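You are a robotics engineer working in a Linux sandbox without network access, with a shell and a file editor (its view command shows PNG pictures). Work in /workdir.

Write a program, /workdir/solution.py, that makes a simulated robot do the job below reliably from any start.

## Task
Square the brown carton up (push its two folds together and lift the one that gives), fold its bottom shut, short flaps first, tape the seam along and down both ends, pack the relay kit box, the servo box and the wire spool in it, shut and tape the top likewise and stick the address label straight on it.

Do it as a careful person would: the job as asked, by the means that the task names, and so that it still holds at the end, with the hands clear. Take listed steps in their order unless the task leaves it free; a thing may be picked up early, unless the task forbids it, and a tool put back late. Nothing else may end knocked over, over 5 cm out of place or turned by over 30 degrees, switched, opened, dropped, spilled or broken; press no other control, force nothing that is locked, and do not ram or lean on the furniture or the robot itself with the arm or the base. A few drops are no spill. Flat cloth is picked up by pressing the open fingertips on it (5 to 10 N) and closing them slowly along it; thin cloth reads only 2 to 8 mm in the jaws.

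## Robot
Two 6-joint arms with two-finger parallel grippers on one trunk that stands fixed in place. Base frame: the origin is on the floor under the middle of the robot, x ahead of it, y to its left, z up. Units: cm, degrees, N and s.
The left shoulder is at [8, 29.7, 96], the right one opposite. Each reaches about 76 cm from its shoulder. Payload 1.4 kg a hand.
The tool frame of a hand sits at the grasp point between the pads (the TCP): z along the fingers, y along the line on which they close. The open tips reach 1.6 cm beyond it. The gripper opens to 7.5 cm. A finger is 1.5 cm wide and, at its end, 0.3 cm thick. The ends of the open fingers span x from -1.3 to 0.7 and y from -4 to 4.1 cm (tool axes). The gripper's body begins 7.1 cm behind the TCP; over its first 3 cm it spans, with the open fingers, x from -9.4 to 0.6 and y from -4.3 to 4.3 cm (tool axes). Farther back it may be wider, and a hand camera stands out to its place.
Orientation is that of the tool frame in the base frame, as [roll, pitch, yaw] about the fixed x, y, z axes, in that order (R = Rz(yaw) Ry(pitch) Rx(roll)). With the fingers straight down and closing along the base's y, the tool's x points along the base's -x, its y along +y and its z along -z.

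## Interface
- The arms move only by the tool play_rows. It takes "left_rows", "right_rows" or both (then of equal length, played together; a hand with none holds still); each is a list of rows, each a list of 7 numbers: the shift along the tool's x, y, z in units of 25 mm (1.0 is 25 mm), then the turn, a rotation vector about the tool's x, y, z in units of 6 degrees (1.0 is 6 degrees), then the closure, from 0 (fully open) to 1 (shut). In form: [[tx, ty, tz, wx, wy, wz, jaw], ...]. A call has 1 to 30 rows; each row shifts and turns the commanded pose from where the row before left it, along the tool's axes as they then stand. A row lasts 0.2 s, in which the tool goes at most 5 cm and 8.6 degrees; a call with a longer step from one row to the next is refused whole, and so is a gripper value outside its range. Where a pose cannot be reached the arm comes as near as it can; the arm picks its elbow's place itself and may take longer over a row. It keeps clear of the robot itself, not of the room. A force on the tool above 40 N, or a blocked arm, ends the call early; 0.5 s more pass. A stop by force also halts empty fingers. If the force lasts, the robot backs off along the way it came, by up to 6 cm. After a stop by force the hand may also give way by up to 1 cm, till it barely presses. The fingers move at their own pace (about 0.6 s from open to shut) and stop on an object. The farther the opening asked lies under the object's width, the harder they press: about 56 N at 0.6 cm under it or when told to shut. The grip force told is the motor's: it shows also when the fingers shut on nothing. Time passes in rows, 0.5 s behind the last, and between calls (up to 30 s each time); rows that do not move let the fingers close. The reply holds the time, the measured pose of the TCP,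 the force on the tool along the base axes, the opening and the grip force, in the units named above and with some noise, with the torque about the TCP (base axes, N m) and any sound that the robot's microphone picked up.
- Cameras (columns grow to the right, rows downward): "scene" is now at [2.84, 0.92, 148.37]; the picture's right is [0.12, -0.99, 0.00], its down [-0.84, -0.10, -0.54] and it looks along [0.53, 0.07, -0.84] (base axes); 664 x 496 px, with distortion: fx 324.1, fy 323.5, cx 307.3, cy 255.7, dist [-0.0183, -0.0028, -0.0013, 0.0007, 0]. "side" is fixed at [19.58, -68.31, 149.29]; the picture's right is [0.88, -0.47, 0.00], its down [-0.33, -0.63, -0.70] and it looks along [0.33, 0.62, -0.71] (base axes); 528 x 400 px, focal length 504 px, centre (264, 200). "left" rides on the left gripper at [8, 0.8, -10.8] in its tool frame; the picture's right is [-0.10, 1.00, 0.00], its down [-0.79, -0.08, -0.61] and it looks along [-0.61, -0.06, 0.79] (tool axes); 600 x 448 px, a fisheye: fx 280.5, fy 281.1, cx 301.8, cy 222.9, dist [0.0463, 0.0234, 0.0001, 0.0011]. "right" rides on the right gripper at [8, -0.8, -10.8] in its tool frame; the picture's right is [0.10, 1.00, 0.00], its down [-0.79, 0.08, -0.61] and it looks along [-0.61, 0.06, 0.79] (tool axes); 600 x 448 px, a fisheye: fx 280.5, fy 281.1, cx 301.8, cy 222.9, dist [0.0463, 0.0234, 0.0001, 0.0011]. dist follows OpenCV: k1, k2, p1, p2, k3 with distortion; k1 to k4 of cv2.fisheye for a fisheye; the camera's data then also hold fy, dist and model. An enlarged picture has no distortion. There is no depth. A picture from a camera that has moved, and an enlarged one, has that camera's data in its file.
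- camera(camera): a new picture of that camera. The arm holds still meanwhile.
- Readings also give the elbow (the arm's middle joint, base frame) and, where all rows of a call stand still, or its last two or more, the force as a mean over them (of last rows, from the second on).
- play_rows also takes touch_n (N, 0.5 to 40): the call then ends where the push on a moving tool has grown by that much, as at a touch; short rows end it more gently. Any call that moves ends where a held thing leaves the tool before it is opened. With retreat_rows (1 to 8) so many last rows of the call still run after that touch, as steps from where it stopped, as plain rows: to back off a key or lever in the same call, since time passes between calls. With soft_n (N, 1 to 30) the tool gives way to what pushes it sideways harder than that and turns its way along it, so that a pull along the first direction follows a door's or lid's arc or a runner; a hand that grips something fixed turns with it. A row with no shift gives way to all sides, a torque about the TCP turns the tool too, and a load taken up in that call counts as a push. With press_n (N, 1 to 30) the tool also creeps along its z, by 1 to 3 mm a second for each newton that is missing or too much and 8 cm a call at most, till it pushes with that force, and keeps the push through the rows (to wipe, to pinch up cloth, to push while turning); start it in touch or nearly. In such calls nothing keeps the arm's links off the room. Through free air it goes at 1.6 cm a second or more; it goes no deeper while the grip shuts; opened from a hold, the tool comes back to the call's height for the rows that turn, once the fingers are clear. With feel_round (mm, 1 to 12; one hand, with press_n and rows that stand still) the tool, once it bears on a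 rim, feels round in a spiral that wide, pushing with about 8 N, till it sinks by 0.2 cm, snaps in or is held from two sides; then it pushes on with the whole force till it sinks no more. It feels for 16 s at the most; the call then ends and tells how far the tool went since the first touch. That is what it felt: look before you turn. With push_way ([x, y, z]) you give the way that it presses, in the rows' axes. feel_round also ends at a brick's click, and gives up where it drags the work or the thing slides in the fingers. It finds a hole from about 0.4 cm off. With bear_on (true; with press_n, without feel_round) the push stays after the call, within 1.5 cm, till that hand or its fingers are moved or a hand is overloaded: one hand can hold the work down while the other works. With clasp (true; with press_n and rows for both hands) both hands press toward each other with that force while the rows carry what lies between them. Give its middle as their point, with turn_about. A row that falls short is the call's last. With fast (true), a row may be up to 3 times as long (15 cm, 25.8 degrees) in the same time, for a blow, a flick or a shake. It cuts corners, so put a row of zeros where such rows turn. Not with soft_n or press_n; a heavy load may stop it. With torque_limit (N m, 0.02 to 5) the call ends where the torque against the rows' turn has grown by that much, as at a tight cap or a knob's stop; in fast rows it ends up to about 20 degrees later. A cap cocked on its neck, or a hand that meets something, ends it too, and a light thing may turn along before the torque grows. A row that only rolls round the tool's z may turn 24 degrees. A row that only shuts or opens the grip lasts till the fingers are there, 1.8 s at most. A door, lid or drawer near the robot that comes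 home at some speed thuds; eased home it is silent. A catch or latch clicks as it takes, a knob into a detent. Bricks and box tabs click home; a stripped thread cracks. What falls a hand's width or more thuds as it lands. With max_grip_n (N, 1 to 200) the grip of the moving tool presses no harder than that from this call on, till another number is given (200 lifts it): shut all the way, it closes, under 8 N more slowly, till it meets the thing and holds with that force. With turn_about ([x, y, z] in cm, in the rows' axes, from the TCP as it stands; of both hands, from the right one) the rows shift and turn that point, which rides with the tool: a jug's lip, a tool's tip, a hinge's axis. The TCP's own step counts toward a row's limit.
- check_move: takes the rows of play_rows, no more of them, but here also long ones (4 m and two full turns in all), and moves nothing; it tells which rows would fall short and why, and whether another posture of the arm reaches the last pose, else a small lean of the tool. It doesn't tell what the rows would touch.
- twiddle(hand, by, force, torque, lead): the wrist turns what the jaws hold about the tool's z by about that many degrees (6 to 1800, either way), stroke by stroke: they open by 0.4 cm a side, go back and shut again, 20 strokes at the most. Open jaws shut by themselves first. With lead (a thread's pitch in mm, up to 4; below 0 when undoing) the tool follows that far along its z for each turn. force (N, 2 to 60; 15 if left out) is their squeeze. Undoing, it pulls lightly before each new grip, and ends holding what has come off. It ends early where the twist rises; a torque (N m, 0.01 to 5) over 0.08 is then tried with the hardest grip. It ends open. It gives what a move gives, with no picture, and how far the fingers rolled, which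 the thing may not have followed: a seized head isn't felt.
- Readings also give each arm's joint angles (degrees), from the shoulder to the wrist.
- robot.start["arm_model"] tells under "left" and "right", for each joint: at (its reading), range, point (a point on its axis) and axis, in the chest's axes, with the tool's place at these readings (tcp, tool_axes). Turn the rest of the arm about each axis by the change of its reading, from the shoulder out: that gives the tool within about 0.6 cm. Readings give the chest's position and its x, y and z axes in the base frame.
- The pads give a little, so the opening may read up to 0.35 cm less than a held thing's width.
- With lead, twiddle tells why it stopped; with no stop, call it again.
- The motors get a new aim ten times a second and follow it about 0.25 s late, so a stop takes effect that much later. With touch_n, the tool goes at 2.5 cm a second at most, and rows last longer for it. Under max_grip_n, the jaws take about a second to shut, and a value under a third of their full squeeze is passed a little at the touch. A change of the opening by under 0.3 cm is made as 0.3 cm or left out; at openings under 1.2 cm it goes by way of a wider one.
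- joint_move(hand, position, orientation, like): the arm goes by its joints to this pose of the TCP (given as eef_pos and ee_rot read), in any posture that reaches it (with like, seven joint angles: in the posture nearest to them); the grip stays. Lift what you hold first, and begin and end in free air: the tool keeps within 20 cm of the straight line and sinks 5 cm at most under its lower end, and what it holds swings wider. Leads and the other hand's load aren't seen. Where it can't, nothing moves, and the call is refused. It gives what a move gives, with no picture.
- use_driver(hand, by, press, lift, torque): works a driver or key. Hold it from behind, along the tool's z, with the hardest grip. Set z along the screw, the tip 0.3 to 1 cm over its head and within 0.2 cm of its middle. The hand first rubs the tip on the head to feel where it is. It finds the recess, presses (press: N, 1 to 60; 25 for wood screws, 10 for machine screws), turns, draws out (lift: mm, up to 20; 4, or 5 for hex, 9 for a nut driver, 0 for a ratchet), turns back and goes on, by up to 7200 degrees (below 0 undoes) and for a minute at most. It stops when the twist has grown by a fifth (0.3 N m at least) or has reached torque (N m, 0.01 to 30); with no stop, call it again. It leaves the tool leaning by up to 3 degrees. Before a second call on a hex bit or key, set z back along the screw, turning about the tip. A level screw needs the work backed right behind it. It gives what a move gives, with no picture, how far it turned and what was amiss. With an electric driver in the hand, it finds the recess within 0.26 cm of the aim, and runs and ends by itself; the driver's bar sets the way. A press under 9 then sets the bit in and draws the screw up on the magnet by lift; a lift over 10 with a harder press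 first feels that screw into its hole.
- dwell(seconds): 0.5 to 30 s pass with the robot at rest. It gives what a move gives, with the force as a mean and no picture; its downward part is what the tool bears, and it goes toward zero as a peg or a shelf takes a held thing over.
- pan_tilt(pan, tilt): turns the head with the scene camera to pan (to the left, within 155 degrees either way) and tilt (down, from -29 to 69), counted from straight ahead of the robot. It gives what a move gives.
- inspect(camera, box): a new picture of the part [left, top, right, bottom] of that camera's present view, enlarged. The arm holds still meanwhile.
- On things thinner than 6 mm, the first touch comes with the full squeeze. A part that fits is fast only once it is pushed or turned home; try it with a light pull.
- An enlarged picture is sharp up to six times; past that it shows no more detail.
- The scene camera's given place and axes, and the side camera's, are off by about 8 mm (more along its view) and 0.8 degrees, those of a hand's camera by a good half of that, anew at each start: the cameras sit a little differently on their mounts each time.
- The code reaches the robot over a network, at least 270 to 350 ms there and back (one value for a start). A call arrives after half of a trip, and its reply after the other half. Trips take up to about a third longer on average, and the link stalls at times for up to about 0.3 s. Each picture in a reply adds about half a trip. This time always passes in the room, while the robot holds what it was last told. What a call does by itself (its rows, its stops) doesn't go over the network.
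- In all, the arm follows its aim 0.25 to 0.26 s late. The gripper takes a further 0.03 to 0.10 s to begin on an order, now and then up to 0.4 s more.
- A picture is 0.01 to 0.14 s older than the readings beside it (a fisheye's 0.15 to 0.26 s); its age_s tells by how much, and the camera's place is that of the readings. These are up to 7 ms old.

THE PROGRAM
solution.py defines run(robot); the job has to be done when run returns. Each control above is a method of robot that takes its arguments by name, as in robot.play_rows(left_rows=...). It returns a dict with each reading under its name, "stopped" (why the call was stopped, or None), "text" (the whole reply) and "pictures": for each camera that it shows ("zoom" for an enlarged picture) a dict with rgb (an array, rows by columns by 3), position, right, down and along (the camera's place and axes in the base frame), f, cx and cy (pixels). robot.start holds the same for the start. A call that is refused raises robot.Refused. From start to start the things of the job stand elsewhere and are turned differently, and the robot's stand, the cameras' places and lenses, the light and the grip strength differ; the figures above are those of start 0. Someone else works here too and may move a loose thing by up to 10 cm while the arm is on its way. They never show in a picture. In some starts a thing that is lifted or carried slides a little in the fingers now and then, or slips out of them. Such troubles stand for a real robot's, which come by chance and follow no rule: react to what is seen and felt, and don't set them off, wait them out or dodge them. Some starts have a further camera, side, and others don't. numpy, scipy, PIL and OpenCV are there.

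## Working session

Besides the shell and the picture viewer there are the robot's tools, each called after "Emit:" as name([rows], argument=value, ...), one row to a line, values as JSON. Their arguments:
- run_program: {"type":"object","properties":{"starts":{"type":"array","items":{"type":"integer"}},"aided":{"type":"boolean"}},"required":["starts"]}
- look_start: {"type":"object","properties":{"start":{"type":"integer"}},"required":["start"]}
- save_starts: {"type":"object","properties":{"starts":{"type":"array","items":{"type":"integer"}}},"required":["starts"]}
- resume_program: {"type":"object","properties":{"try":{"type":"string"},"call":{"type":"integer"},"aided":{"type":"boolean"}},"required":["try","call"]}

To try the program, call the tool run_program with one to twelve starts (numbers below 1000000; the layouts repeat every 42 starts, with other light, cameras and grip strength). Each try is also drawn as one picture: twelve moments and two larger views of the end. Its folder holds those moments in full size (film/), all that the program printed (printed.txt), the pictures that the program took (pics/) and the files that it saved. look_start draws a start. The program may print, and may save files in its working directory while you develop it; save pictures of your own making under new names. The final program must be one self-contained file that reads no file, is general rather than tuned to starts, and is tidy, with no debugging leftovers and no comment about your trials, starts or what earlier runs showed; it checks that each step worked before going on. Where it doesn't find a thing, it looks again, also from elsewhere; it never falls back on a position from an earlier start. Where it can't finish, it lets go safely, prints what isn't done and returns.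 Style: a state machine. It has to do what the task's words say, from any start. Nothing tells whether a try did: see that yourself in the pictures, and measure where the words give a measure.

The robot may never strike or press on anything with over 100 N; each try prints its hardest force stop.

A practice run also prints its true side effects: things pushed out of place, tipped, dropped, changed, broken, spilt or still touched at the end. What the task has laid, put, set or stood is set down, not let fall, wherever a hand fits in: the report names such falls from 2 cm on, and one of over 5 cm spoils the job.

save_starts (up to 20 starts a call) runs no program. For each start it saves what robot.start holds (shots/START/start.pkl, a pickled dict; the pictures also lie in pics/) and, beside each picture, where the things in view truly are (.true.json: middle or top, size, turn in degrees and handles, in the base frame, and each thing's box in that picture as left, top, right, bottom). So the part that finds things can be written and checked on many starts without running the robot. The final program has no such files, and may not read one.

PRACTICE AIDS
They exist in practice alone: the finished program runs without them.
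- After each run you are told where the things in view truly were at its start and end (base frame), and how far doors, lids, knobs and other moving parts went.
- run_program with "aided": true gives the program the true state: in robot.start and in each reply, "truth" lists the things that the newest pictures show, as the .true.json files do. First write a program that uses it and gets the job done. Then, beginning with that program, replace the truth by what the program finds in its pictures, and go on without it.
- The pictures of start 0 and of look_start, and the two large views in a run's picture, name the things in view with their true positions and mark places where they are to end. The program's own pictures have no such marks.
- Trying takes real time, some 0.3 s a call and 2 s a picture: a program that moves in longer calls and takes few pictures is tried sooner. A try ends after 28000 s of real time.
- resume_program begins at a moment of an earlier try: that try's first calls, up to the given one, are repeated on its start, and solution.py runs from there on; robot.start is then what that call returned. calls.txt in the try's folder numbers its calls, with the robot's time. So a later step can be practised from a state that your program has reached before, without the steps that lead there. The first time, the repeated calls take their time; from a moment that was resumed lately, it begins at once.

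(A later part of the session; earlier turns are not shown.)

```bash
cd /workdir; cat src/c_motion.py; cat dev/mc.py; ls dev | head -100
```

```text
# ---------------------------------------------------------------- moving the arms

class Arms:
    """Keeps the commanded poses, plans ways round obstacles and plays them as rows.

    Its poses are true ones: the errors of the arms are added to readings and taken from commands."""

    def __init__(self, robot, obstacles):
        self.robot, self.obstacles, self.reply = robot, obstacles, robot.start
        ARM_ERRORS.update(dict.fromkeys(HANDS, np.zeros(9)))
        self.aim = {hand: self.pose(hand) for hand in HANDS}
        self.jaw = {hand: 0.0 for hand in HANDS}
        self.load = {hand: () for hand in HANDS}
        self.astray = set()                             # hands whose commanded pose is only roughly known
        self.random = np.random.default_rng(0)

    def reading(self, hand):
        R = Rotation.from_euler('xyz', self.reply[hand + '_ee_rot'], degrees=True).as_matrix()
        return np.array(self.reply[hand + '_eef_pos']), R

    def pose(self, hand):
        return as_true(hand, self.reading(hand), ARM_ERRORS[hand])

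    def set_errors(self, hand, errors):
        self.aim[hand] = as_true(hand, as_read(hand, self.aim[hand]), errors)
        ARM_ERRORS[hand] = errors

    def point(self, hand, local=TIP):
        p, R = self.pose(hand)
        return p + R @ local

    def opening(self, hand):
        return self.reply[hand + '_grip_width']

    def balls(self, hand):
        return arm_balls(hand, inverse(hand, *self.pose(hand))[0], self.opening(hand), self.load[hand])

    def play(self, paths, jaws=None, jaws_over=(0, 0), **options):
        """Plays lists of poses for one or both hands; the jaws change over the given share of them.

        Returns whether every row ran."""
        count = max(len(path) for path in paths.values())
        before, rows = dict(self.jaw), {}
        self.jaw.update(jaws or {})
        for hand, path in paths.items():
            path = list(zip(*nearest_pose(hand, inverse(hand, *map(np.array, zip(*path)))[0])))
            paths[hand] = path = [self.aim[hand]] + path + path[-1:] * (count - len(path))
            jaw = np.interp(np.arange(1, count + 1) / count, np.add(jaws_over, [-1e-6, 0]), [before[hand], self.jaw[hand]])
            told = list(zip(*as_read(hand, tuple(map(np.array, zip(*path))))))
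            rows[hand] = [[*map(float, a[1].T @ (b[0] - a[0]) / 2.5), *map(float, rotvec(a[1].T @ b[1]) / 6), float(j)]
                          for a, b, j in zip(told, told[1:], jaw)]
            self.aim[hand] = path[-1]
        for first in range(0, count, 30):
            try:
                self.reply = self.robot.play_rows(**{h + '_rows': r[first:first + 30] for h, r in rows.items()}, **options)
            except self.robot.Refused:
                self.reply = {**self.robot.dwell(seconds=0.5), 'stopped': 'refused'}
            if self.reply['stopped'] or 'out of reach' in self.reply['text']:
                halted = HANDS if self.reply['stopped'] else paths
                self.astray.update(halted)
                self.aim.update({hand: self._stop_on(hand, paths.get(hand), first) for hand in halted})
                return False
        return True

    def _stop_on(self, hand, path, first):
        """Where on its path the commanded pose of a hand stands after a call that ended early."""
        short = re.search(r'(\w+) hand out of reach.*?row (\d+).*?short by ([\d.]+) cm', self.reply['text'])
        if short and not self.reply['stopped']:
            a, b = path[first + int(short[2]) - 1:][:2]
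            lag = float(short[3]) / max(np.linalg.norm(b[0] - a[0]), 0.1) if short[1] == hand else 0
            return [a, *between(a, b, 10)][round(10 * max(1 - lag, 0))]
        return self.pose(hand)

    def follow(self, stations, step=2.5, jaws=None, **options):
        """Goes in straight lines through stations, each a dict of poses for the hands that move."""
        last, paths = dict(self.aim), {hand: [] for hand in stations[0]}
        for station in stations:
            count = max(steps_between(last[hand], station[hand], step, 3 * min(step, 2.5)) for hand in paths)
            for hand in paths:
                paths[hand] += between(last[hand], station[hand], count)
            last = station
        return self.play(paths, jaws, **options)

    def line(self, hand, *poses, jaw=None, **options):
        return self.follow([{hand: pose} for pose in poses], jaws=None if jaw is None else {hand: jaw}, **options)

    def shift(self, hand, by, **options):
        return self.line(hand, (self.aim[hand][0] + by, self.aim[hand][1]), **options)

    def grip(self, hands, jaw, **options):
        """Opens or shuts the jaws of hands at rest; returns the narrowest opening."""
        for _ in range(2):
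            if self.play({hand: [self.aim[hand]] * 4 for hand in hands}, dict.fromkeys(hands, jaw), **options):
                break
        return min(self.opening(hand) for hand in hands)

    def wait(self, seconds):
        self.reply = self.robot.dwell(seconds=seconds)

    def resettle(self, hand):
        """Makes the commanded pose of a hand in free air known again."""
        if hand in self.astray:
            (p, R), q = as_read(hand, self.aim[hand]), inverse(hand, *self.aim[hand])[0] - ARM_ERRORS[hand][:6]
            self.reply = self.robot.joint_move(hand=hand, position=p.tolist(), like=np.insert(q, 2, 0).tolist(),
                                               orientation=Rotation.from_matrix(R).as_euler('xyz', degrees=True).tolist())
            self.astray.discard(hand)

    def travel(self, goals, jaw=None, room=2.0):
        """Takes hands to poses by ways that keep clear of everything: together where they can, else one after the other."""
        for _ in range(3):
            paths = {hand: self._path(hand, goal, jaw, room) for hand, goal in goals.items()}
            count = max(len(path) for path in paths.values())
            if len(paths) == 2:
                balls = [arm_balls(hand, np.array([inverse(hand, *pose)[0] for pose in path + path[-1:] * (count - len(path))]),
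                                   7.5, self.load[hand])[:, ::2] for hand, path in paths.items()]
                if ball_gap(*balls).min() < 4:
                    for hand, goal in goals.items():
                        self.travel({hand: goal}, jaw, room)
                    return
            late = 1 - 2 / max(count, 2)
            if self.play(paths, None if jaw is None else dict.fromkeys(goals, jaw), (late, late)):
                return
            room += 1
        raise Failed('an arm is blocked')

    def _path(self, hand, goal, jaw, room):
        opening = self.opening(hand) if jaw is None else max(self.opening(hand), 7.5 * (1 - jaw))
        end, spare = inverse(hand, *goal)
        if spare < 0:
            raise Failed('a pose is out of reach')
        way, path = self._find_way(hand, inverse(hand, *self.aim[hand])[0], end, opening, room), []
        for a, b in zip(way, way[1:]):
            count = max(1, int(np.abs(np.radians(b - a) * LEVERS).max() / 6))
            while True:
                poses = list(zip(*forward(hand, np.linspace(a, b, count + 1))[2:]))
                if all(steps_between(u, v, 4.2, 7.7) == 1 for u, v in zip(poses, poses[1:])):
                    break
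                count += 1 + count // 6
            path += poses[1:] + poses[-1:]
        return path

    def _find_way(self, hand, start, end, opening, room):
        boxes, other = self.obstacles(), self.balls(OTHER[hand])[TIP_BALLS::2] + vec(0, 0, 0, 1)

        def gaps(q):
            balls = arm_balls(hand, q, opening, self.load[hand])
            own = [body_gap(hand, q, opening), ball_gap(balls, other), outreach(hand, q) - 6]
            return np.stack([gap(balls, [box]) for box in boxes + [PLATE]] + own, -1)

        def sweep(a, b):
            return np.linalg.norm(np.radians(b - a) * LEVERS, axis=-1)

        ends = [(q, gaps(q) - 0.3) for q in (start, end)]

        def free(a, b):
            q = np.linspace(a, b, 2 + int(sweep(a, b) / 1.5))
            need = np.minimum(room, np.minimum(*[g + 0.1 * sweep(e, q)[:, None] for e, g in ends]))
            return bool((gaps(q) >= need).all())

        if free(start, end):
            return [start, end]
        trees = [[(start, None)], [(end, None)]]
        for attempt in range(1500):
            tree, opposite = trees[attempt % 2], trees[1 - attempt % 2]
            root = tree[self.random.integers(len(tree))][0]
            target = root + self.random.normal(size=6) * vec(1, 1, 1, 1.5, 1.5, 2) * self.random.uniform(3, 25)
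            if attempt < 8:
                p, R = forward(hand, tree[0][0])[2:]
                target = inverse(hand, p + (4 + 2 * attempt) * (Z if attempt % 4 < 2 else -R[:, 2]), R)[0]
            target = np.clip(target, *joint_ends(hand, 6))
            target[2], target[4] = max(target[2], 30), np.clip(target[4], 15, 165)
            near = min(tree, key=lambda node: sweep(node[0], target))
            if not free(near[0], target):
                continue
            tree.append((target, near))
            meet = min(opposite, key=lambda node: sweep(node[0], target))
            if free(target, meet[0]):
                way = self._branch(tree[-1])[::-1] + self._branch(meet)
                way = way[::-1] if attempt % 2 else way
                short = [0]
                while short[-1] < len(way) - 1:
                    here = short[-1]
                    short.append(next(k for k in range(len(way) - 1, here, -1) if k == here + 1 or free(way[here], way[k])))
                return [way[k] for k in short]
        raise Failed('no free way for the %s arm' % hand)

    @staticmethod
    def _branch(node):
        way = []
        while node:
            way.append(node[0])
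            node = node[1]
        return way


"""Monte-Carlo dry run of dev/prog.py with the real Machine: python3 dev/mc.py STOP seed layouts...  -> /tmp/mc/<layout>_<seed>.txt (+ .pkl at first failure)"""
import sys,os,time,types,pickle,glob,io,copy
os.environ['OMP_NUM_THREADS']=os.environ['OPENBLAS_NUM_THREADS']='1'
sys.path.insert(0,'/workdir/dev')
import layouts
import numpy as np
from scipy.spatial.transform import Rotation
M=types.ModuleType('sol'); exec(compile(open('/workdir/dev/prog.py').read(),'/workdir/dev/prog.py','exec'),M.__dict__)
vec=M.vec
ERR=pickle.load(open('/workdir/dev/errs.pkl','rb'))
class Robot:
    class Refused(Exception): pass
    def __init__(s):
        for h in M.HANDS: M.ARM_ERRORS[h]=np.zeros(9)
        s.P={h:M.forward(h,M.RAISED)[2:] for h in M.HANDS}; s.j={h:0 for h in M.HANDS}; s.t=0; s.w=.3; s.start=s.rep()
    def rep(s,stopped=None):
        r=dict(time_s=s.t,stopped=stopped,text='heard: rip, snap',pictures={})
        for h in M.HANDS:
            r[h+'_eef_pos']=list(s.P[h][0]); r[h+'_ee_rot']=list(Rotation.from_matrix(s.P[h][1]).as_euler('xyz',degrees=True)); r[h+'_grip_width']=max(s.w,7.5*(1-s.j[h]))
        return r
    def play_rows(s,**k):
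        for h in M.HANDS:
            for w in k.get(h+'_rows',[]):
                assert np.linalg.norm(w[:3])<=2.001 and np.linalg.norm(w[3:6])<=8.6/6 and 0<=w[6]<=1,w
                p,R=s.P[h]; s.P[h]=(p+R@w[:3]*2.5,R@M.turn(np.array(w[3:6])*6)); s.j[h]=w[6]
        s.t+=.8+.2*max(len(k.get(h+'_rows',[])) for h in M.HANDS)
        return s.rep()
    def dwell(s,seconds): s.t+=seconds; return s.rep()
M.taped_share=lambda *a:1; M.find_roller=lambda *a:np.zeros(3); M.find_stuck_label=lambda *a:np.zeros(3); M.find_label=lambda *a:None
M.find_inside=lambda shot,c,name: M.slots_for(c,name)[0]
_go=M.Stroke.go
def go(s,x,z,e,push=(0,0),step=.5):
    r=_go(s,x,z,e,push,step); return (11.5,r[1]) if push[0]<0 else r
M.Stroke.go=go
class Job(M.Job):
    def __init__(s,r):
        M.Job.__init__(s,r); s.eyes.close_up=s.eyes.from_hand=lambda *a:None
    def look(s,*g,**k):
        c=g[0] if g else s.carton; N=s.rng.normal; U=s.rng.uniform; who=sys._getframe(1).f_code.co_name; st=s.machine.state; d=np.zeros(3)
        if who=='lift_fold':
            f=g[1]; corner=U(44,53); d=N(size=3)*(.6,.5,2.5)
            c=f.but(corner=corner,place=f.place-np.r_[f.R[:2,0]*(1.5+7.5*(1-M.cos(corner))),0])
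        elif who=='drag': d=N(size=3)*(1,1,3)
        elif who=='by_flaps' and g and not c.tilt and not s.bottom_done: d=vec(-2.5,-2.3,0)+N(size=3)*(1,.8,2.5); c=c.but(corner=U(52,78))
        elif who=='tape': d=vec(1.1,-.8,3)+N(size=3)*(.5,.3,2) if s.bottom_done else vec(3,-.2,14)+N(size=3)*(.8,.3,3)
        elif who in('by_flaps','by_clasp'): d=N(size=3)*(.6,.5,2)
        elif who in('fold_short','fold_long'): d=N(size=3)*(.3,.2,.8)
        else: d=N(size=3)*(.05,.05,.3)
        s.carton=c.but(place=c.place+d); s.robot.t+=1.5
    def still_there(s): pass
    def find(s,n):
        s.raise_arms(); s.room.places[n]=s.room.places[n]+s.rng.normal(size=3)*((.3,.3,2) if n!='label' else (.1,.1,.5))
    def close_look(s,*a): return np.zeros(3)
    def check_hold(s,h): pass
    def take_up(s,hand,name,grip,poses,width): s.robot.w=width; M.Job.take_up(s,hand,name,grip,poses,width); s.robot.w=.3
    def bring(s,*a,**k):
        p=M.Job.bring(s,*a,**k)
        if p.score<-.5 or p.score<.15 and s.machine.state not in('stand_up','fold_long'): OUT.append('[%.1f]'%p.score)
        return p
SHORTS=dict(park_gun='',square_up='sq',stand_up='up',true_up='',fold_short='S',fold_long='L',fetch_gun='',tape='t',turn_over='T',pick='p',put='',check_in='',turn_round='r',return_gun='',peel='P',stick='',smooth='',check_label='')
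def one(n,seed,stop):
    global OUT; OUT=[]
    rng=np.random.default_rng(1000*seed+n); N=rng.normal
    job=Job(Robot()); job.rng=rng; r,flat=layouts.layout(n)
    job.room.places={k:v+N(size=3)*((.8,.8,0) if k in('leaflet','wall') else (.3,.3,1.5)) for k,v in r.places.items()}; job.room.edge=r.edge+vec(N()*.3,0,0)
    job.carton=M.Carton(flat.place+N(size=3)*(.3,.3,.7),90,2); job.packer='left' if np.mean([r.places[k][1] for k in M.ITEMS])>0 else 'right'
    e=ERR[rng.integers(len(ERR))]
    for h in M.HANDS: job.arms.set_errors(h,e[h])
    job.machine=m=M.Machine(job); m.state='park_gun'; c0=time.process_time(); saved=False
    def pr(t):
        if 'Done' not in t: OUT.append('<%s>'%t[:60])
    M.print=pr
    while m.state and m.state!=stop:
        st=m.state; t0=time.process_time(); OUT.append(SHORTS.get(st,st)); f0=sum(m.failures.values())
        snap=copy.deepcopy((st,job.room.__dict__,(job.carton.place,job.carton.tilt,job.carton.corner,job.carton.flaps,job.carton.contents),dict(M.ARM_ERRORS),job.bottom_done,job.packer,job.label_twist,job.gun_home))
        m.step()
        if sum(m.failures.values())>f0 and not saved:
            c=job.carton; pickle.dump((snap,(job.room.__dict__,(c.place,c.tilt,c.corner,c.flaps,c.contents))),open('/tmp/mc/%d_%d.pkl'%(n,seed),'wb')); saved=True
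        if time.process_time()-t0>15: OUT.append('(%ds)'%(time.process_time()-t0))
        if sum(m.failures.values())>=int(os.environ.get('FAILS',9)): break
    ok=not any('Not done' in o for o in OUT) and m.state in(None,stop)
    line='%d_%d %s %s cpu%d'%(n,seed,'ok' if ok else 'FAIL',' '.join(o for o in OUT if o),time.process_time()-c0)
    open('/tmp/mc/%d_%d.txt'%(n,seed),'w').write(line+'\n'); return line
def load(key,after=False):
    snap,end=pickle.load(open('/tmp/mc/%s.pkl'%key,'rb')); r=M.Room(); r.__dict__.update(end[0] if after else snap[1]); M.ARM_ERRORS.update(snap[3]); return r,M.Carton(*(end[1] if after else snap[2])),snap
if __name__=='__main__':
    os.makedirs('/tmp/mc',exist_ok=True)
    from multiprocessing import Pool
    jobs=[(int(n),int(s),sys.argv[1]) for s in sys.argv[2].split(',') for n in (sys.argv[3:] or [k for k in range(42) if k not in(9,27)])]
    def f(a): return one(*a)
    with Pool(int(os.environ.get('NP',2))) as p:
        for line in p.imap_unordered(f,jobs): print(line,flush=True)
__pycache__
coll.py
d.py
draw.py
errs.pkl
ex.py
guns.pkl
hands.pkl
harness.py
lay.py
layouts.py
lib0.py
lib1.py
looks.py
mc.py
mock.py
mock2.py
mock_extra.py
mockall.sh
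old_room_for.txt
prog.py
scan_clasp.py
scan_over.py
solution_074.py
st.py
state
surv.py
t_21.py
t_21b.py
t_9.py
t_body.py
t_cal.py
t_cal2.py
t_cal3.py
t_cal4.py
t_cal5.py
t_cal6.py
t_cal7.py
t_cal8.py
t_close.py
t_crop.py
t_err.py
t_f74.py
t_fit.py
t_fit2.py
t_gunhold.py
t_hand.py
t_hand2.py
t_hand3.py
t_miss.py
t_near.py
t_pack.py
t_peel.py
t_plan1.py
t_plan2.py
t_plan3.py
t_put.py
t_roller.py
t_roller2.py
t_seam.py
t_seam2.py
t_seam3.py
t_seam4.py
t_slot.py
t_slot2.py
t_static.py
t_surv.py
t_survey.py
t_tip.py
t_tips.py
t_turn.py
t_up.py
t_up2.py
x_err.py
x_old.py
x_probe.py
x_sq.py
x_trace.py
x_txt.py
```

```bash
cd /workdir; cat dev/t_seam4.py; ls runs/075_start116 runs/075_start116/pics | head -40; cat runs/075_start116/printed.txt; sed -n 55,130p runs/075_start116/calls.txt | cut -c1-200
```

```text
exec(open('/workdir/dev/t_seam.py').read().split('ims=[]')[0])
np.set_printoptions(precision=2)
R='/workdir/runs/075_start110/pics/'
balls=np.vstack([arm_balls(h,RAISED,7.5) for h in HANDS])+vec(0,0,0,.8)
S=[Shot(pic(R+'%03d_scene.png'%k),arms=balls) for k in (4,6,8,10)]; mount=find_mount(S,S[0].free); grey=S[-1].grey; print(mount)
ims=[]
for a,b,fl in ((295,327,52),(377,411,60),(464,492,60),(540,573,60)):
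    a={377:369,464:454,540:532}.get(a,a)
    shot=Shot(pic(R+'%03d_zoom.png'%a),mount,grey,balls); cen=np.r_[shot.ground(vec(332,248),86),86]
    fit=CartonFit(shot,cen); g=Carton(vec(cen[0],cen[1],-45),0,88,[fl,90,fl,90,0,0,0,0])
    c=fit.best(g,g.loose_flaps(True)); print(a,c.place,c.corner,c.flaps[:4],'doubt',fit.doubt(c))
    sh2=Shot(pic(R+'%03d_zoom.png'%b),mount,grey); shut=c.folded(WALLS,90); s=find_seam(sh2,shut); z=shut.on_top(0,0)[2]+1.2
    near=np.r_[sh2.ground(vec(332,248),z),z]
    print('   seam',(s.place-c.place)@c.R,'expected roller',(near-shut.on_top(0,0))@shut.R)
    for sh,k in ((shot,c),(sh2,shut)):
        im=sh.picture['rgb'][...,::-1].copy()
        for P in k.points: cv2.polylines(im,[cv2.convexHull(sh.pixels(P).astype(np.int32))],True,(0,255,0),1)
        ims.append(cv2.resize(im,None,fx=.6,fy=.6,interpolation=cv2.INTER_AREA))
cv2.imwrite('/workdir/view/m.png',np.vstack([np.hstack(ims[k::2]) for k in (0,1)]))
runs/075_start116:
calls.txt
film
film.png
pics
printed.txt
solution.py

runs/075_start116/pics:
000_left.json
000_left.png
000_right.json
000_right.png
000_scene.json
000_scene.png
000_side.json
000_side.png
004_scene.json
004_scene.png
006_scene.json
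006_scene.png
008_scene.json
008_scene.png
010_scene.json
010_scene.png
011_zoom.json
011_zoom.png
014_left.json
014_left.png
017_left.json
017_left.png
019_left.json
019_left.png
022_left.json
022_left.png
026_left.json
026_left.png
029_left.json
029_left.png
031_left.json
pick: the wire spool was missed
Done: the label is 1 degrees off the seam.
55 130.4 s play_rows
56 135.9 s play_rows
57 137.4 s pan_tilt
58 137.7 s camera
59 138.2 s inspect
60 145.0 s play_rows
61 146.8 s pan_tilt
62 147.2 s camera
63 147.7 s inspect
64 150.6 s play_rows
65 154.0 s play_rows
66 155.6 s play_rows
67 156.8 s play_rows
68 158.6 s play_rows
69 160.4 s play_rows
70 163.3 s play_rows
71 164.9 s play_rows
72 167.2 s play_rows
73 168.8 s play_rows
74 170.6 s play_rows
75 172.2 s play_rows
76 173.8 s play_rows
77 175.5 s play_rows
78 177.1 s play_rows
79 178.8 s play_rows
80 180.4 s play_rows
81 182.0 s play_rows
82 183.7 s play_rows
83 185.3 s play_rows
84 186.9 s play_rows
85 188.5 s play_rows
86 190.2 s play_rows
87 191.8 s play_rows
88 204.6 s dwell
89 209.0 s play_rows
90 210.8 s play_rows
91 217.7 s play_rows
92 218.7 s joint_move
93 219.7 s joint_move
94 220.0 s inspect
95 229.8 s play_rows
96 230.2 s inspect
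97 233.1 s play_rows
98 234.9 s play_rows
99 237.2 s play_rows
100 243.6 s play_rows
101 249.8 s play_rows
102 251.7 s play_rows
103 253.1 s play_rows
104 256.7 s play_rows
105 257.0 s inspect
106 265.7 s play_rows
107 266.0 s inspect
108 269.2 s play_rows
109 271.0 s play_rows
110 273.6 s play_rows
111 278.4 s dwell
112 280.4 s play_rows
113 282.7 s play_rows
114 284.1 s play_rows
115 288.2 s play_rows
116 288.5 s inspect
117 295.9 s play_rows
118 296.2 s inspect
119 301.3 s play_rows
120 303.2 s play_rows
121 304.8 s play_rows
122 335.6 s dwell
123 337.6 s play_rows
124 339.5 s play_rows
125 344.2 s play_rows
126 345.2 s joint_move
127 346.2 s joint_move
128 346.5 s inspect
129 356.0 s play_rows
130 356.3 s inspect
```

```bash
cd /workdir; cat runs/075_start112/printed.txt; ls runs/075_start112/pics | tr '\n' ' ' | cut -c1-3000; cat src/h_plans.py
```

```text
turn_over: the carton did not tip over
stand_up: the flap was missed
stand_up: the flap was missed
stand_up: the flap was missed
stand_up: the flap was missed
Not done: the step "stand_up" and those after it.
000_left.json 000_left.png 000_right.json 000_right.png 000_scene.json 000_scene.png 000_side.json 000_side.png 004_scene.json 004_scene.png 006_scene.json 006_scene.png 008_scene.json 008_scene.png 010_scene.json 010_scene.png 011_zoom.json 011_zoom.png 015_left.json 015_left.png 018_left.json 018_left.png 021_left.json 021_left.png 023_left.json 023_left.png 026_left.json 026_left.png 029_left.json 029_left.png 031_left.json 031_left.png 034_zoom.json 034_zoom.png 037_right.json 037_right.png 039_right.json 039_right.png 042_right.json 042_right.png 044_right.json 044_right.png 047_right.json 047_right.png 050_right.json 050_right.png 053_right.json 053_right.png 056_zoom.json 056_zoom.png 057_zoom.json 057_zoom.png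 060_right.json 060_right.png 074_scene.json 074_scene.png 075_zoom.json 075_zoom.png 080_scene.json 080_scene.png 081_zoom.json 081_zoom.png 091_zoom.json 091_zoom.png 094_zoom.json 094_zoom.png 127_zoom.json 127_zoom.png 130_zoom.json 130_zoom.png 140_zoom.json 140_zoom.png 143_zoom.json 143_zoom.png 153_zoom.json 153_zoom.png 155_zoom.json 155_zoom.png 164_zoom.json 164_zoom.png 166_zoom.json 166_zoom.png 174_zoom.json 174_zoom.png 177_zoom.json 177_zoom.png 195_zoom.json 195_zoom.png 197_zoom.json 197_zoom.png 216_zoom.json 216_zoom.png 218_scene.json 218_scene.png 219_zoom.json 219_zoom.png 221_right.json 221_right.png 231_scene.json 231_scene.png 232_zoom.json 232_zoom.png 234_zoom.json 234_zoom.png 250_zoom.json 250_zoom.png 285_zoom.json 285_zoom.png 288_zoom.json 288_zoom.png 293_zoom.json 293_zoom.png 295_zoom.json 295_zoom.png 301_zoom.json 301_zoom.png 303_zoom.json 303_zoom.png 309_zoom.json 309_zoom.png 310_zoom.json 310_zoom.png 313_zoom.json 313_zoom.png 318_zoom.json 318_zoom.png 320_zoom.json 320_zoom.png 327_zoom.json 327_zoom.png 329_zoom.json 329_zoom.png 337_zoom.json 337_zoom.png 338_zoom.json 338_zoom.png 340_zoom.json 340_zoom.png 349_zoom.json 349_zoom.png 350_zoom.json 350_zoom.png 352_zoom.json 352_zoom.png 360_zoom.json 360_zoom.png 361_zoom.json 361_zoom.png 363_zoom.json 363_zoom.png 372_zoom.json 372_zoom.png 373_zoom.json 373_zoom.png 
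# ---------------------------------------------------------------- planning the work on the carton

SQUARING_PLACE, FLAP_PLACE, TAPING_PLACE = vec(44, -12, -90), vec(39, -4, -90), vec(42, -15, -49)     # where the arms work best
TIPPING_PLACE, PACKING_PLACE = vec(44, -10, -90), {LEFT: vec(38, -1, -130), RIGHT: vec(38, -2, -50)}
FLAP_BITE = 1.7                                         # the grasp point lies so far inside a flap's edge
FLAP_OPEN = 3.75, 6.5                                   # the jaws' opening for a flap of the standing and of the lying carton
PINCH_OPEN, PINCH_SHUT, PINCH_DEPTH = 7.2, 2.1, 3.0
WIDEST_CORNER, SPRUNG_BACK, SAG = 135, 47, 8
FOLD_HEIGHT = 0.87                                      # of the flat carton's fold that gives
SQUARING_HANDS = np.array([(-21, 0, 3, 1), (-24.5, -3, 7, 4), (21, 0, 3, 1), (24.5, -3, 7, 4)])       # beside the flat carton


def stations(room, carton, ideal, spread=30, beside=np.zeros((0, 4))):
    """Free places for the carton, those nearest to the ideal one first, with room if possible for some balls beside it."""
    x, y, off = grid(np.arange(29, 66, 3), np.arange(-36, 37, 3), np.arange(-spread, spread + 1, 10))
    course = ideal[2] + off + np.round(0.5 * (np.degrees(np.arctan2(y, x)) - heading(ideal)))
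    model, things = carton.but(place=vec(0, 0, 0)), room.boxes()[1:] + [PLATE]
    points, feet, hands = (part @ np.swapaxes(rz(course), 1, 2) + np.stack([x, y, 0 * x], -1)[:, None]
                           for part in (model.frame()[::3], model.feet(), beside[:, :3] + TABLE * Z))
    free = np.minimum(gap(np.insert(points, 3, 0, axis=-1), things), 3 * room.on_table(feet).min(-1) - 1.5)
    overhang = np.maximum(-room.on_table(points).min(-1), 0)
    cost = np.hypot(x - ideal[0], y - ideal[1]) / 4 + np.abs(off) / 10 + np.maximum(6 - free, 0) / 2 + overhang / 5
    if len(beside):
        cost += np.maximum(2 - gap(np.insert(hands, 3, beside[:, 3], axis=-1), things), 0)
    return [carton.but(place=vec(x[k], y[k], course[k])) for k in np.argsort(cost)[:300] if free[k] > 1.5]


def first_good(candidates, plan, good=1.0, patience=40):
    """The first candidate whose plan scores well, or else the best of those tried, with its plan."""
    best = None, None
    for count, candidate in enumerate(candidates):
        made = plan(candidate)
        if made and (not best[1] or made.score > best[1].score):
            best = candidate, made
        if best[1] and best[1].score >= good * (1 - count / patience):
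            break
    return best


def plan_sightings(room, flat, hand):
    """Poses, as unlike as can be, from which a hand's camera looks at the flat carton."""
    yaw, pitch, roll, distance = grid(range(-180, 180, 20), (35, 50, 65, 80), range(-180, 180, 30), (17, 25))
    R = pointing(yaw, pitch, roll)
    courses = Courses(hand, (flat.centre - R @ X - distance[:, None] * R[..., 2])[:, None], R[:, None], opening=7.5)
    plans = [plan for plan in courses.clear(room.boxes(), weight=0.4).ranked(len(R)) if plan.score > 1.7]
    q = courses.q[[plan.number for plan in plans], 0] * vec(1, 1, 1, 1, 1.5, 0.7)
    chosen = [np.argmin(q[:, 5])]
    for _ in range(6):
        chosen.append(np.linalg.norm(q[:, None] - q[chosen], axis=-1).min(-1).argmax())
    return [plans[k].poses[hand][0] for k in sorted(chosen, key=lambda k: q[k, 5])]


def fold_arc(flat, tip, angles):
    """The way of a fingertip that lifts the fold which gives, from where it touches."""
    angles = np.array(angles, float)[:, None]
    return tip[..., None, :] + (WIDTH + 0.2) * ((cos(angles) - 1) * flat.R[:, 0] + np.maximum(sin(angles) - 0.035, 0) * Z)


def squared(flat):
    """The tube as it lies when it has been squared up and has sprung back."""
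    return flat.but(corner=SPRUNG_BACK, place=flat.place - np.r_[flat.R[:2, 0] * (1.5 + WIDTH / 2 * (1 - cos(SPRUNG_BACK))), 0])


def plan_squaring(room, flat):
    """The left fingertip stands behind one fold while the right one pushes the other and lifts it."""
    if room.room_round(flat.but(corner=105)) < 0.5 or abs(wrap(flat.place[2] + 90)) > 70:
        return None
    courses = []
    for hand, tilts, opening in ((LEFT, (29, 33, 39), 0), (RIGHT, (22, 27, 33, 39), 1.3)):
        s = SIGN[hand]
        off, tilt, lean = grid((-3, -1.5, 0, 1.5, 3), tilts, range(0, 61, 10))
        R = (rz(flat.place[2] + 90) @ rx(-s * tilt) @ ry(-lean) @ DOWN)[:, None]
        tip = placed(np.stack([0 * off - s * (LENGTH + WIDTH + 3.6 + opening) / 2, off, 0 * off + 0.4], -1), flat.place)
        way = tip[:, None] + 0 * fold_arc(flat, tip, [0] * 5) if hand == LEFT else fold_arc(flat, tip, (0, 30, 60, 85, 115))
        cost = np.abs(off) / 10 + np.abs(tilt - 33) / 15 + np.abs(lean - 20) / 100
        courses.append(Courses(hand, way - R @ TIP, R, cost, opening).clear(room.boxes()[1:]).clear(room.boxes()[:1], part=BEYOND_FINGERS))
    return best_pair(*courses, count=4)


def plan_drag(room, flat, goal):
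    """Two fingertips press on the flat carton and slide it toward a goal, turning it by 45 degrees at the most."""
    angle = wrap(goal.place[2] - flat.place[2])
    goal = flat.toward(goal.but(place=vec(*goal.place[:2], flat.place[2] + angle)), 1 / np.ceil(abs(angle) / 45 + 0.01))
    course = [flat.toward(goal, share) for share in np.linspace(0, 1, 4)]
    if not room.lets_through(course):
        return None
    pairs = []
    for swing in (0, -25, 25):
        line = heading(flat.centre) / 2 + swing - (goal.place[2] - flat.place[2]) / 2
        courses = []
        for hand in HANDS:
            tips = np.array([c.centre + 9 * SIGN[hand] * rz(line + c.place[2] - flat.place[2]) @ Y for c in course])
            tips[:, 2] = TABLE + 1
            yaw, pitch = grid(range(-90, 91, 15), range(40, 91, 10))
            R = pointing(yaw, pitch)[:, None]
            courses.append(Courses(hand, tips - R @ TIP, R, (90 - pitch) / 100).clear(room.boxes(), part=BEYOND_FINGERS))
        pairs.append(best_pair(*courses, count=8))
    return top(pairs, goal)


def flap_courses(room, hand, carton, course, wall, lift, cost=0.0):
    """Ways to hold a flap while the carton goes through a course.

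    The first and last poses are clear of the flap; the second has it between the jaws, before it bends."""
    off, lean, flip = grid(np.arange(-4.5, 4.6, 1.5) * (1.5 if wall in LONG else 1), range(-75, 76, 15), (0, 180))
    course = [carton, carton] + course + course[-1:]
    axes = np.array([c.axes[4 + wall] for c in course])
    p = np.array([c.middles[4 + wall] for c in course]) + (FLAP / 2 - FLAP_BITE) * axes[..., 2]
    p[1] -= (0.3 * Z + 0.5 * axes[0, :, 2]) * bool(carton.tilt)
    p[0], p[-1] = p[1] + 4.4 * axes[2, :, 2], p[-1] + 4.3 * axes[-1, :, 2]
    p[3:-2, 2] += lift
    axes[:2] = axes[2]
    courses = Courses(hand, p + off[:, None, None] * axes[..., 0], axes @ (ry(lean) @ DOWN @ rz(flip))[:, None],
                      cost + np.abs(lean) / 150 + np.abs(off) / 20, np.r_[[FLAP_OPEN[bool(carton.tilt)]] * 2, [0.5] * (len(course) - 3), 3.4])
    for step in (2, len(course) // 2, -2):
        courses.clear(course[step].panels([4 + wall]), [step], BEYOND_FINGERS)
        courses.clear(course[step].panels(set(range(12)) - {4 + wall}), [step], slack=0.3)
    if carton.tilt:
        courses.clear(carton.panels(set(FLAPS) - {4 + wall}), [0, 1], slack=-1.5)
    return courses.clear(room.boxes())


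def plan_carry(room, carton, goal):
    """One hand takes the standing carton by an open flap and turns or slides it to the goal."""
    course = [carton.toward(goal, share) for share in np.linspace(0, 1, 7)]
    if not room.lets_through(course):
        return None
    walls = [wall for wall in WALLS if carton.flaps[wall] < 30]
    return top((flap_courses(room, hand, carton, course, wall, 0.2).best() for hand in HANDS for wall in walls), goal)


def plan_raising(room, tube, goal):
    """One hand lifts the lying carton by its upper flap, which bends up to meet the slanting hand.

    The carton hangs askew from that flap, so it lands on its near edge, short of the goal, and is then rocked upright."""
    landing = goal.but(tilt=SAG, place=goal.place - np.r_[2.7 * goal.R[:2, 1], 0])
    if room.footing(landing) < 1:
        return None
    plans = []
    for bend, cost in ((20, 0.15), (30, 0.35), (40, 0.7), (48, 1.6)):
        course = [tube.toward(landing, share).but(tilt=tilt).folded([2], -SAG)
                  for share, tilt in ((0, 90 - bend + SAG), (0.25, 50), (0.5, 33), (0.8, 18), (1, SAG), (1, SAG))]
        course = [tube.folded([2], -bend), *course, goal]
        if room.lets_through(course):
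            plans += [flap_courses(room, hand, tube, course, 2, vec(1, 3, 3, 3, 3, 0.3), cost).best() for hand in HANDS]
    return top(plans, goal)


def plan_standing(room, tube, landings=120):
    """The raising of the lying carton onto one of so many free places."""
    ideal = vec(*FLAP_PLACE[:2], tube.place[2] / 2 - 45)
    goals = stations(room, tube.but(tilt=0), ideal, 60)[:landings]
    return first_good(goals, lambda goal: plan_raising(room, tube, goal), 1.2, min(landings, 30))[1]


def plan_shear(room, carton, corner):
    """The hands hold opposite flaps and shear the tube to the given corner and back to square."""
    pairs = []
    for share in (0.5, 0, 1):
        corners = np.r_[np.linspace(carton.corner, corner, 5), (corner + 90) / 2, 90]
        course = [carton.but(corner=c, place=carton.place - share * (c - carton.corner) * Z) for c in corners]
        if room.lets_through(course):
            pairs += [best_pair(flap_courses(room, LEFT, carton, course, wall, 0.1),
                                flap_courses(room, RIGHT, carton, course, (wall + 2) % 4, 0.1), 12, course[-1])
                      for wall in WALLS if carton.outward(wall)[1] > -0.3]
    return top(pairs)


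def flap_arc(carton, wall, angles, radius):
    """Points on the outside of a flap at the given angles."""
    angles, out = np.array(angles, float)[:, None], carton.outward(wall)
    return carton.hinges[4 + wall] + radius * (cos(angles) * Z - sin(angles) * out) + 0.5 * (cos(angles) * out + sin(angles) * Z)


def facing_walls(carton, walls):
    """For each hand the wall that lies on its side."""
    order = sorted(walls, key=lambda wall: -(carton.outward(wall) @ rz(heading(carton.centre) / 2))[1])
    return dict(zip(HANDS, order))


def plan_short(room, carton):
    """Each open hand folds a short flap in with one finger, then pinches it against its wall."""
    courses = []
    for hand, wall in facing_walls(carton, SHORT).items():
        off, lean, slant, flip = grid(np.arange(-4, 4.1, 1), range(-30, 31, 5), (0, 20, 40), (0, 180))
        frame, out, hinge = carton.axes[wall], carton.outward(wall), carton.hinges[4 + wall]
        pinch = hinge - ((PINCH_OPEN + PINCH_SHUT) / 2 - BOARD) * out
        inner = np.vstack([flap_arc(carton, wall, (-25, 10, 50, 90), 5.5), pinch - PINCH_DEPTH * Z, pinch + 3 * Z])
        R = frame @ rx(-slant[:, None] * vec(1, 1, 0.8, 0.3, 0, 0.3)) @ (ry(lean) @ DOWN @ rz(flip))[:, None]
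        outer = R[..., 1] * np.sign(R[..., 1] @ out)[..., None]
        p = inner + PINCH_OPEN / 2 * outer - R @ TIP + off[:, None, None] * frame[:, 0]
        cost = np.abs(off) / 20 + np.abs(lean) / 100 + slant / 200
        courses.append(Courses(hand, p, R, cost, PINCH_OPEN).clear(carton.panels([0, 2, 4, 6]), weight=1.5).clear(room.boxes()))
    return best_pair(*courses, count=10)


LONG_ANGLES, LONG_RADIUS = (-30, 0, 25, 50, 75, 90), 6.0


def plan_long(room, carton):
    """Each closed hand folds a long flap down; the last pose stands against the wall below that flap."""
    courses = []
    for hand, wall in facing_walls(carton, LONG).items():
        yaw, pitch, roll = grid(range(-180, 180, 15), range(30, 91, 10), range(-105, 106, 15))
        R = pointing(yaw, pitch, roll)[:, None]
        tips = np.vstack([flap_arc(carton, wall, LONG_ANGLES, LONG_RADIUS), flap_arc(carton, wall, [0], -0.3)])
        one = Courses(hand, tips - R @ TIP, R, np.abs(roll) / 500 + 1 + R[:, 0, :, 2] @ unit(carton.outward(wall) + Z))
        for step, angle in ((1, 0), (3, 50), (5, 90), (6, 0)):
            flap = carton.folded(LONG, angle).panels([4 + wall])
            one.clear(flap, [step], FINGERS, 3, 0.35).clear(flap, [step], BEYOND_FINGERS)
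        beyond = Box(carton.centre - 11.5 * carton.outward(wall), [30, 10, 40], carton.R)
        courses.append(one.clear([beyond] + room.boxes() + carton.panels(WALLS), part=BEYOND_FINGERS))
    return best_pair(*courses, count=6)


def plan_clasp(room, carton, goal, walls=SHORT):
    """The fingertips clasp opposite walls and carry the carton; the first and last poses stand off the walls.

    To tip it they hold it near the wall that comes to the top, so that it also turns if it swings between them."""
    course = [carton.toward(goal, share) for share in np.linspace(0, 1, 7)]
    if not room.lets_through(course):
        return None
    course = course[:1] * 2 + course + course[-1:] * 2
    lift, off = np.r_[0, 0, [2.5 if goal.tilt else 1.5] * 7, 0, 0][:, None] * Z, np.r_[3, np.zeros(9), 3][:, None] + BOARD / 2
    aside = 3 * sin(goal.tilt) * np.array([c.R[:, 1] for c in course])
    courses = []
    for hand, wall in facing_walls(course[5], walls).items():
        swing, slant, roll = grid(range(-180, 180, 15), (25, 35, 45, 55), range(-180, 180, 30))
        axes = np.array([c.axes[wall] for c in course])
        R = axes @ (ry(swing) @ pointing(-90, slant, roll))[:, None]
        tips = np.array([c.middles[wall] for c in course]) + off * axes[..., 1] - axes[..., 2] + aside + lift
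        one = Courses(hand, tips - R @ TIP, R, slant / 200).clear(room.boxes())
        for step in (1, 5, 9):
            one.clear([course[step].hull()], [step], BEYOND_FINGERS, slack=0.5)
        courses.append(one)
    return best_pair(*courses, count=6, goal=goal)


def plan_move(room, carton, goal):
    """Moves the standing carton by an open flap, or clasped when it has none."""
    if carton.flaps[:4].min() < 30:
        return plan_carry(room, carton, goal)
    return top(plan_clasp(room, carton, goal, walls) for walls in (SHORT, LONG))


def weakest(main, *others):
    """The main plan, scored by the worst of it and of the others, which are only made when needed."""
    for other in others:
        other = main and other()
        main = other and main._replace(score=min(main.score, other.score))
    return main
```

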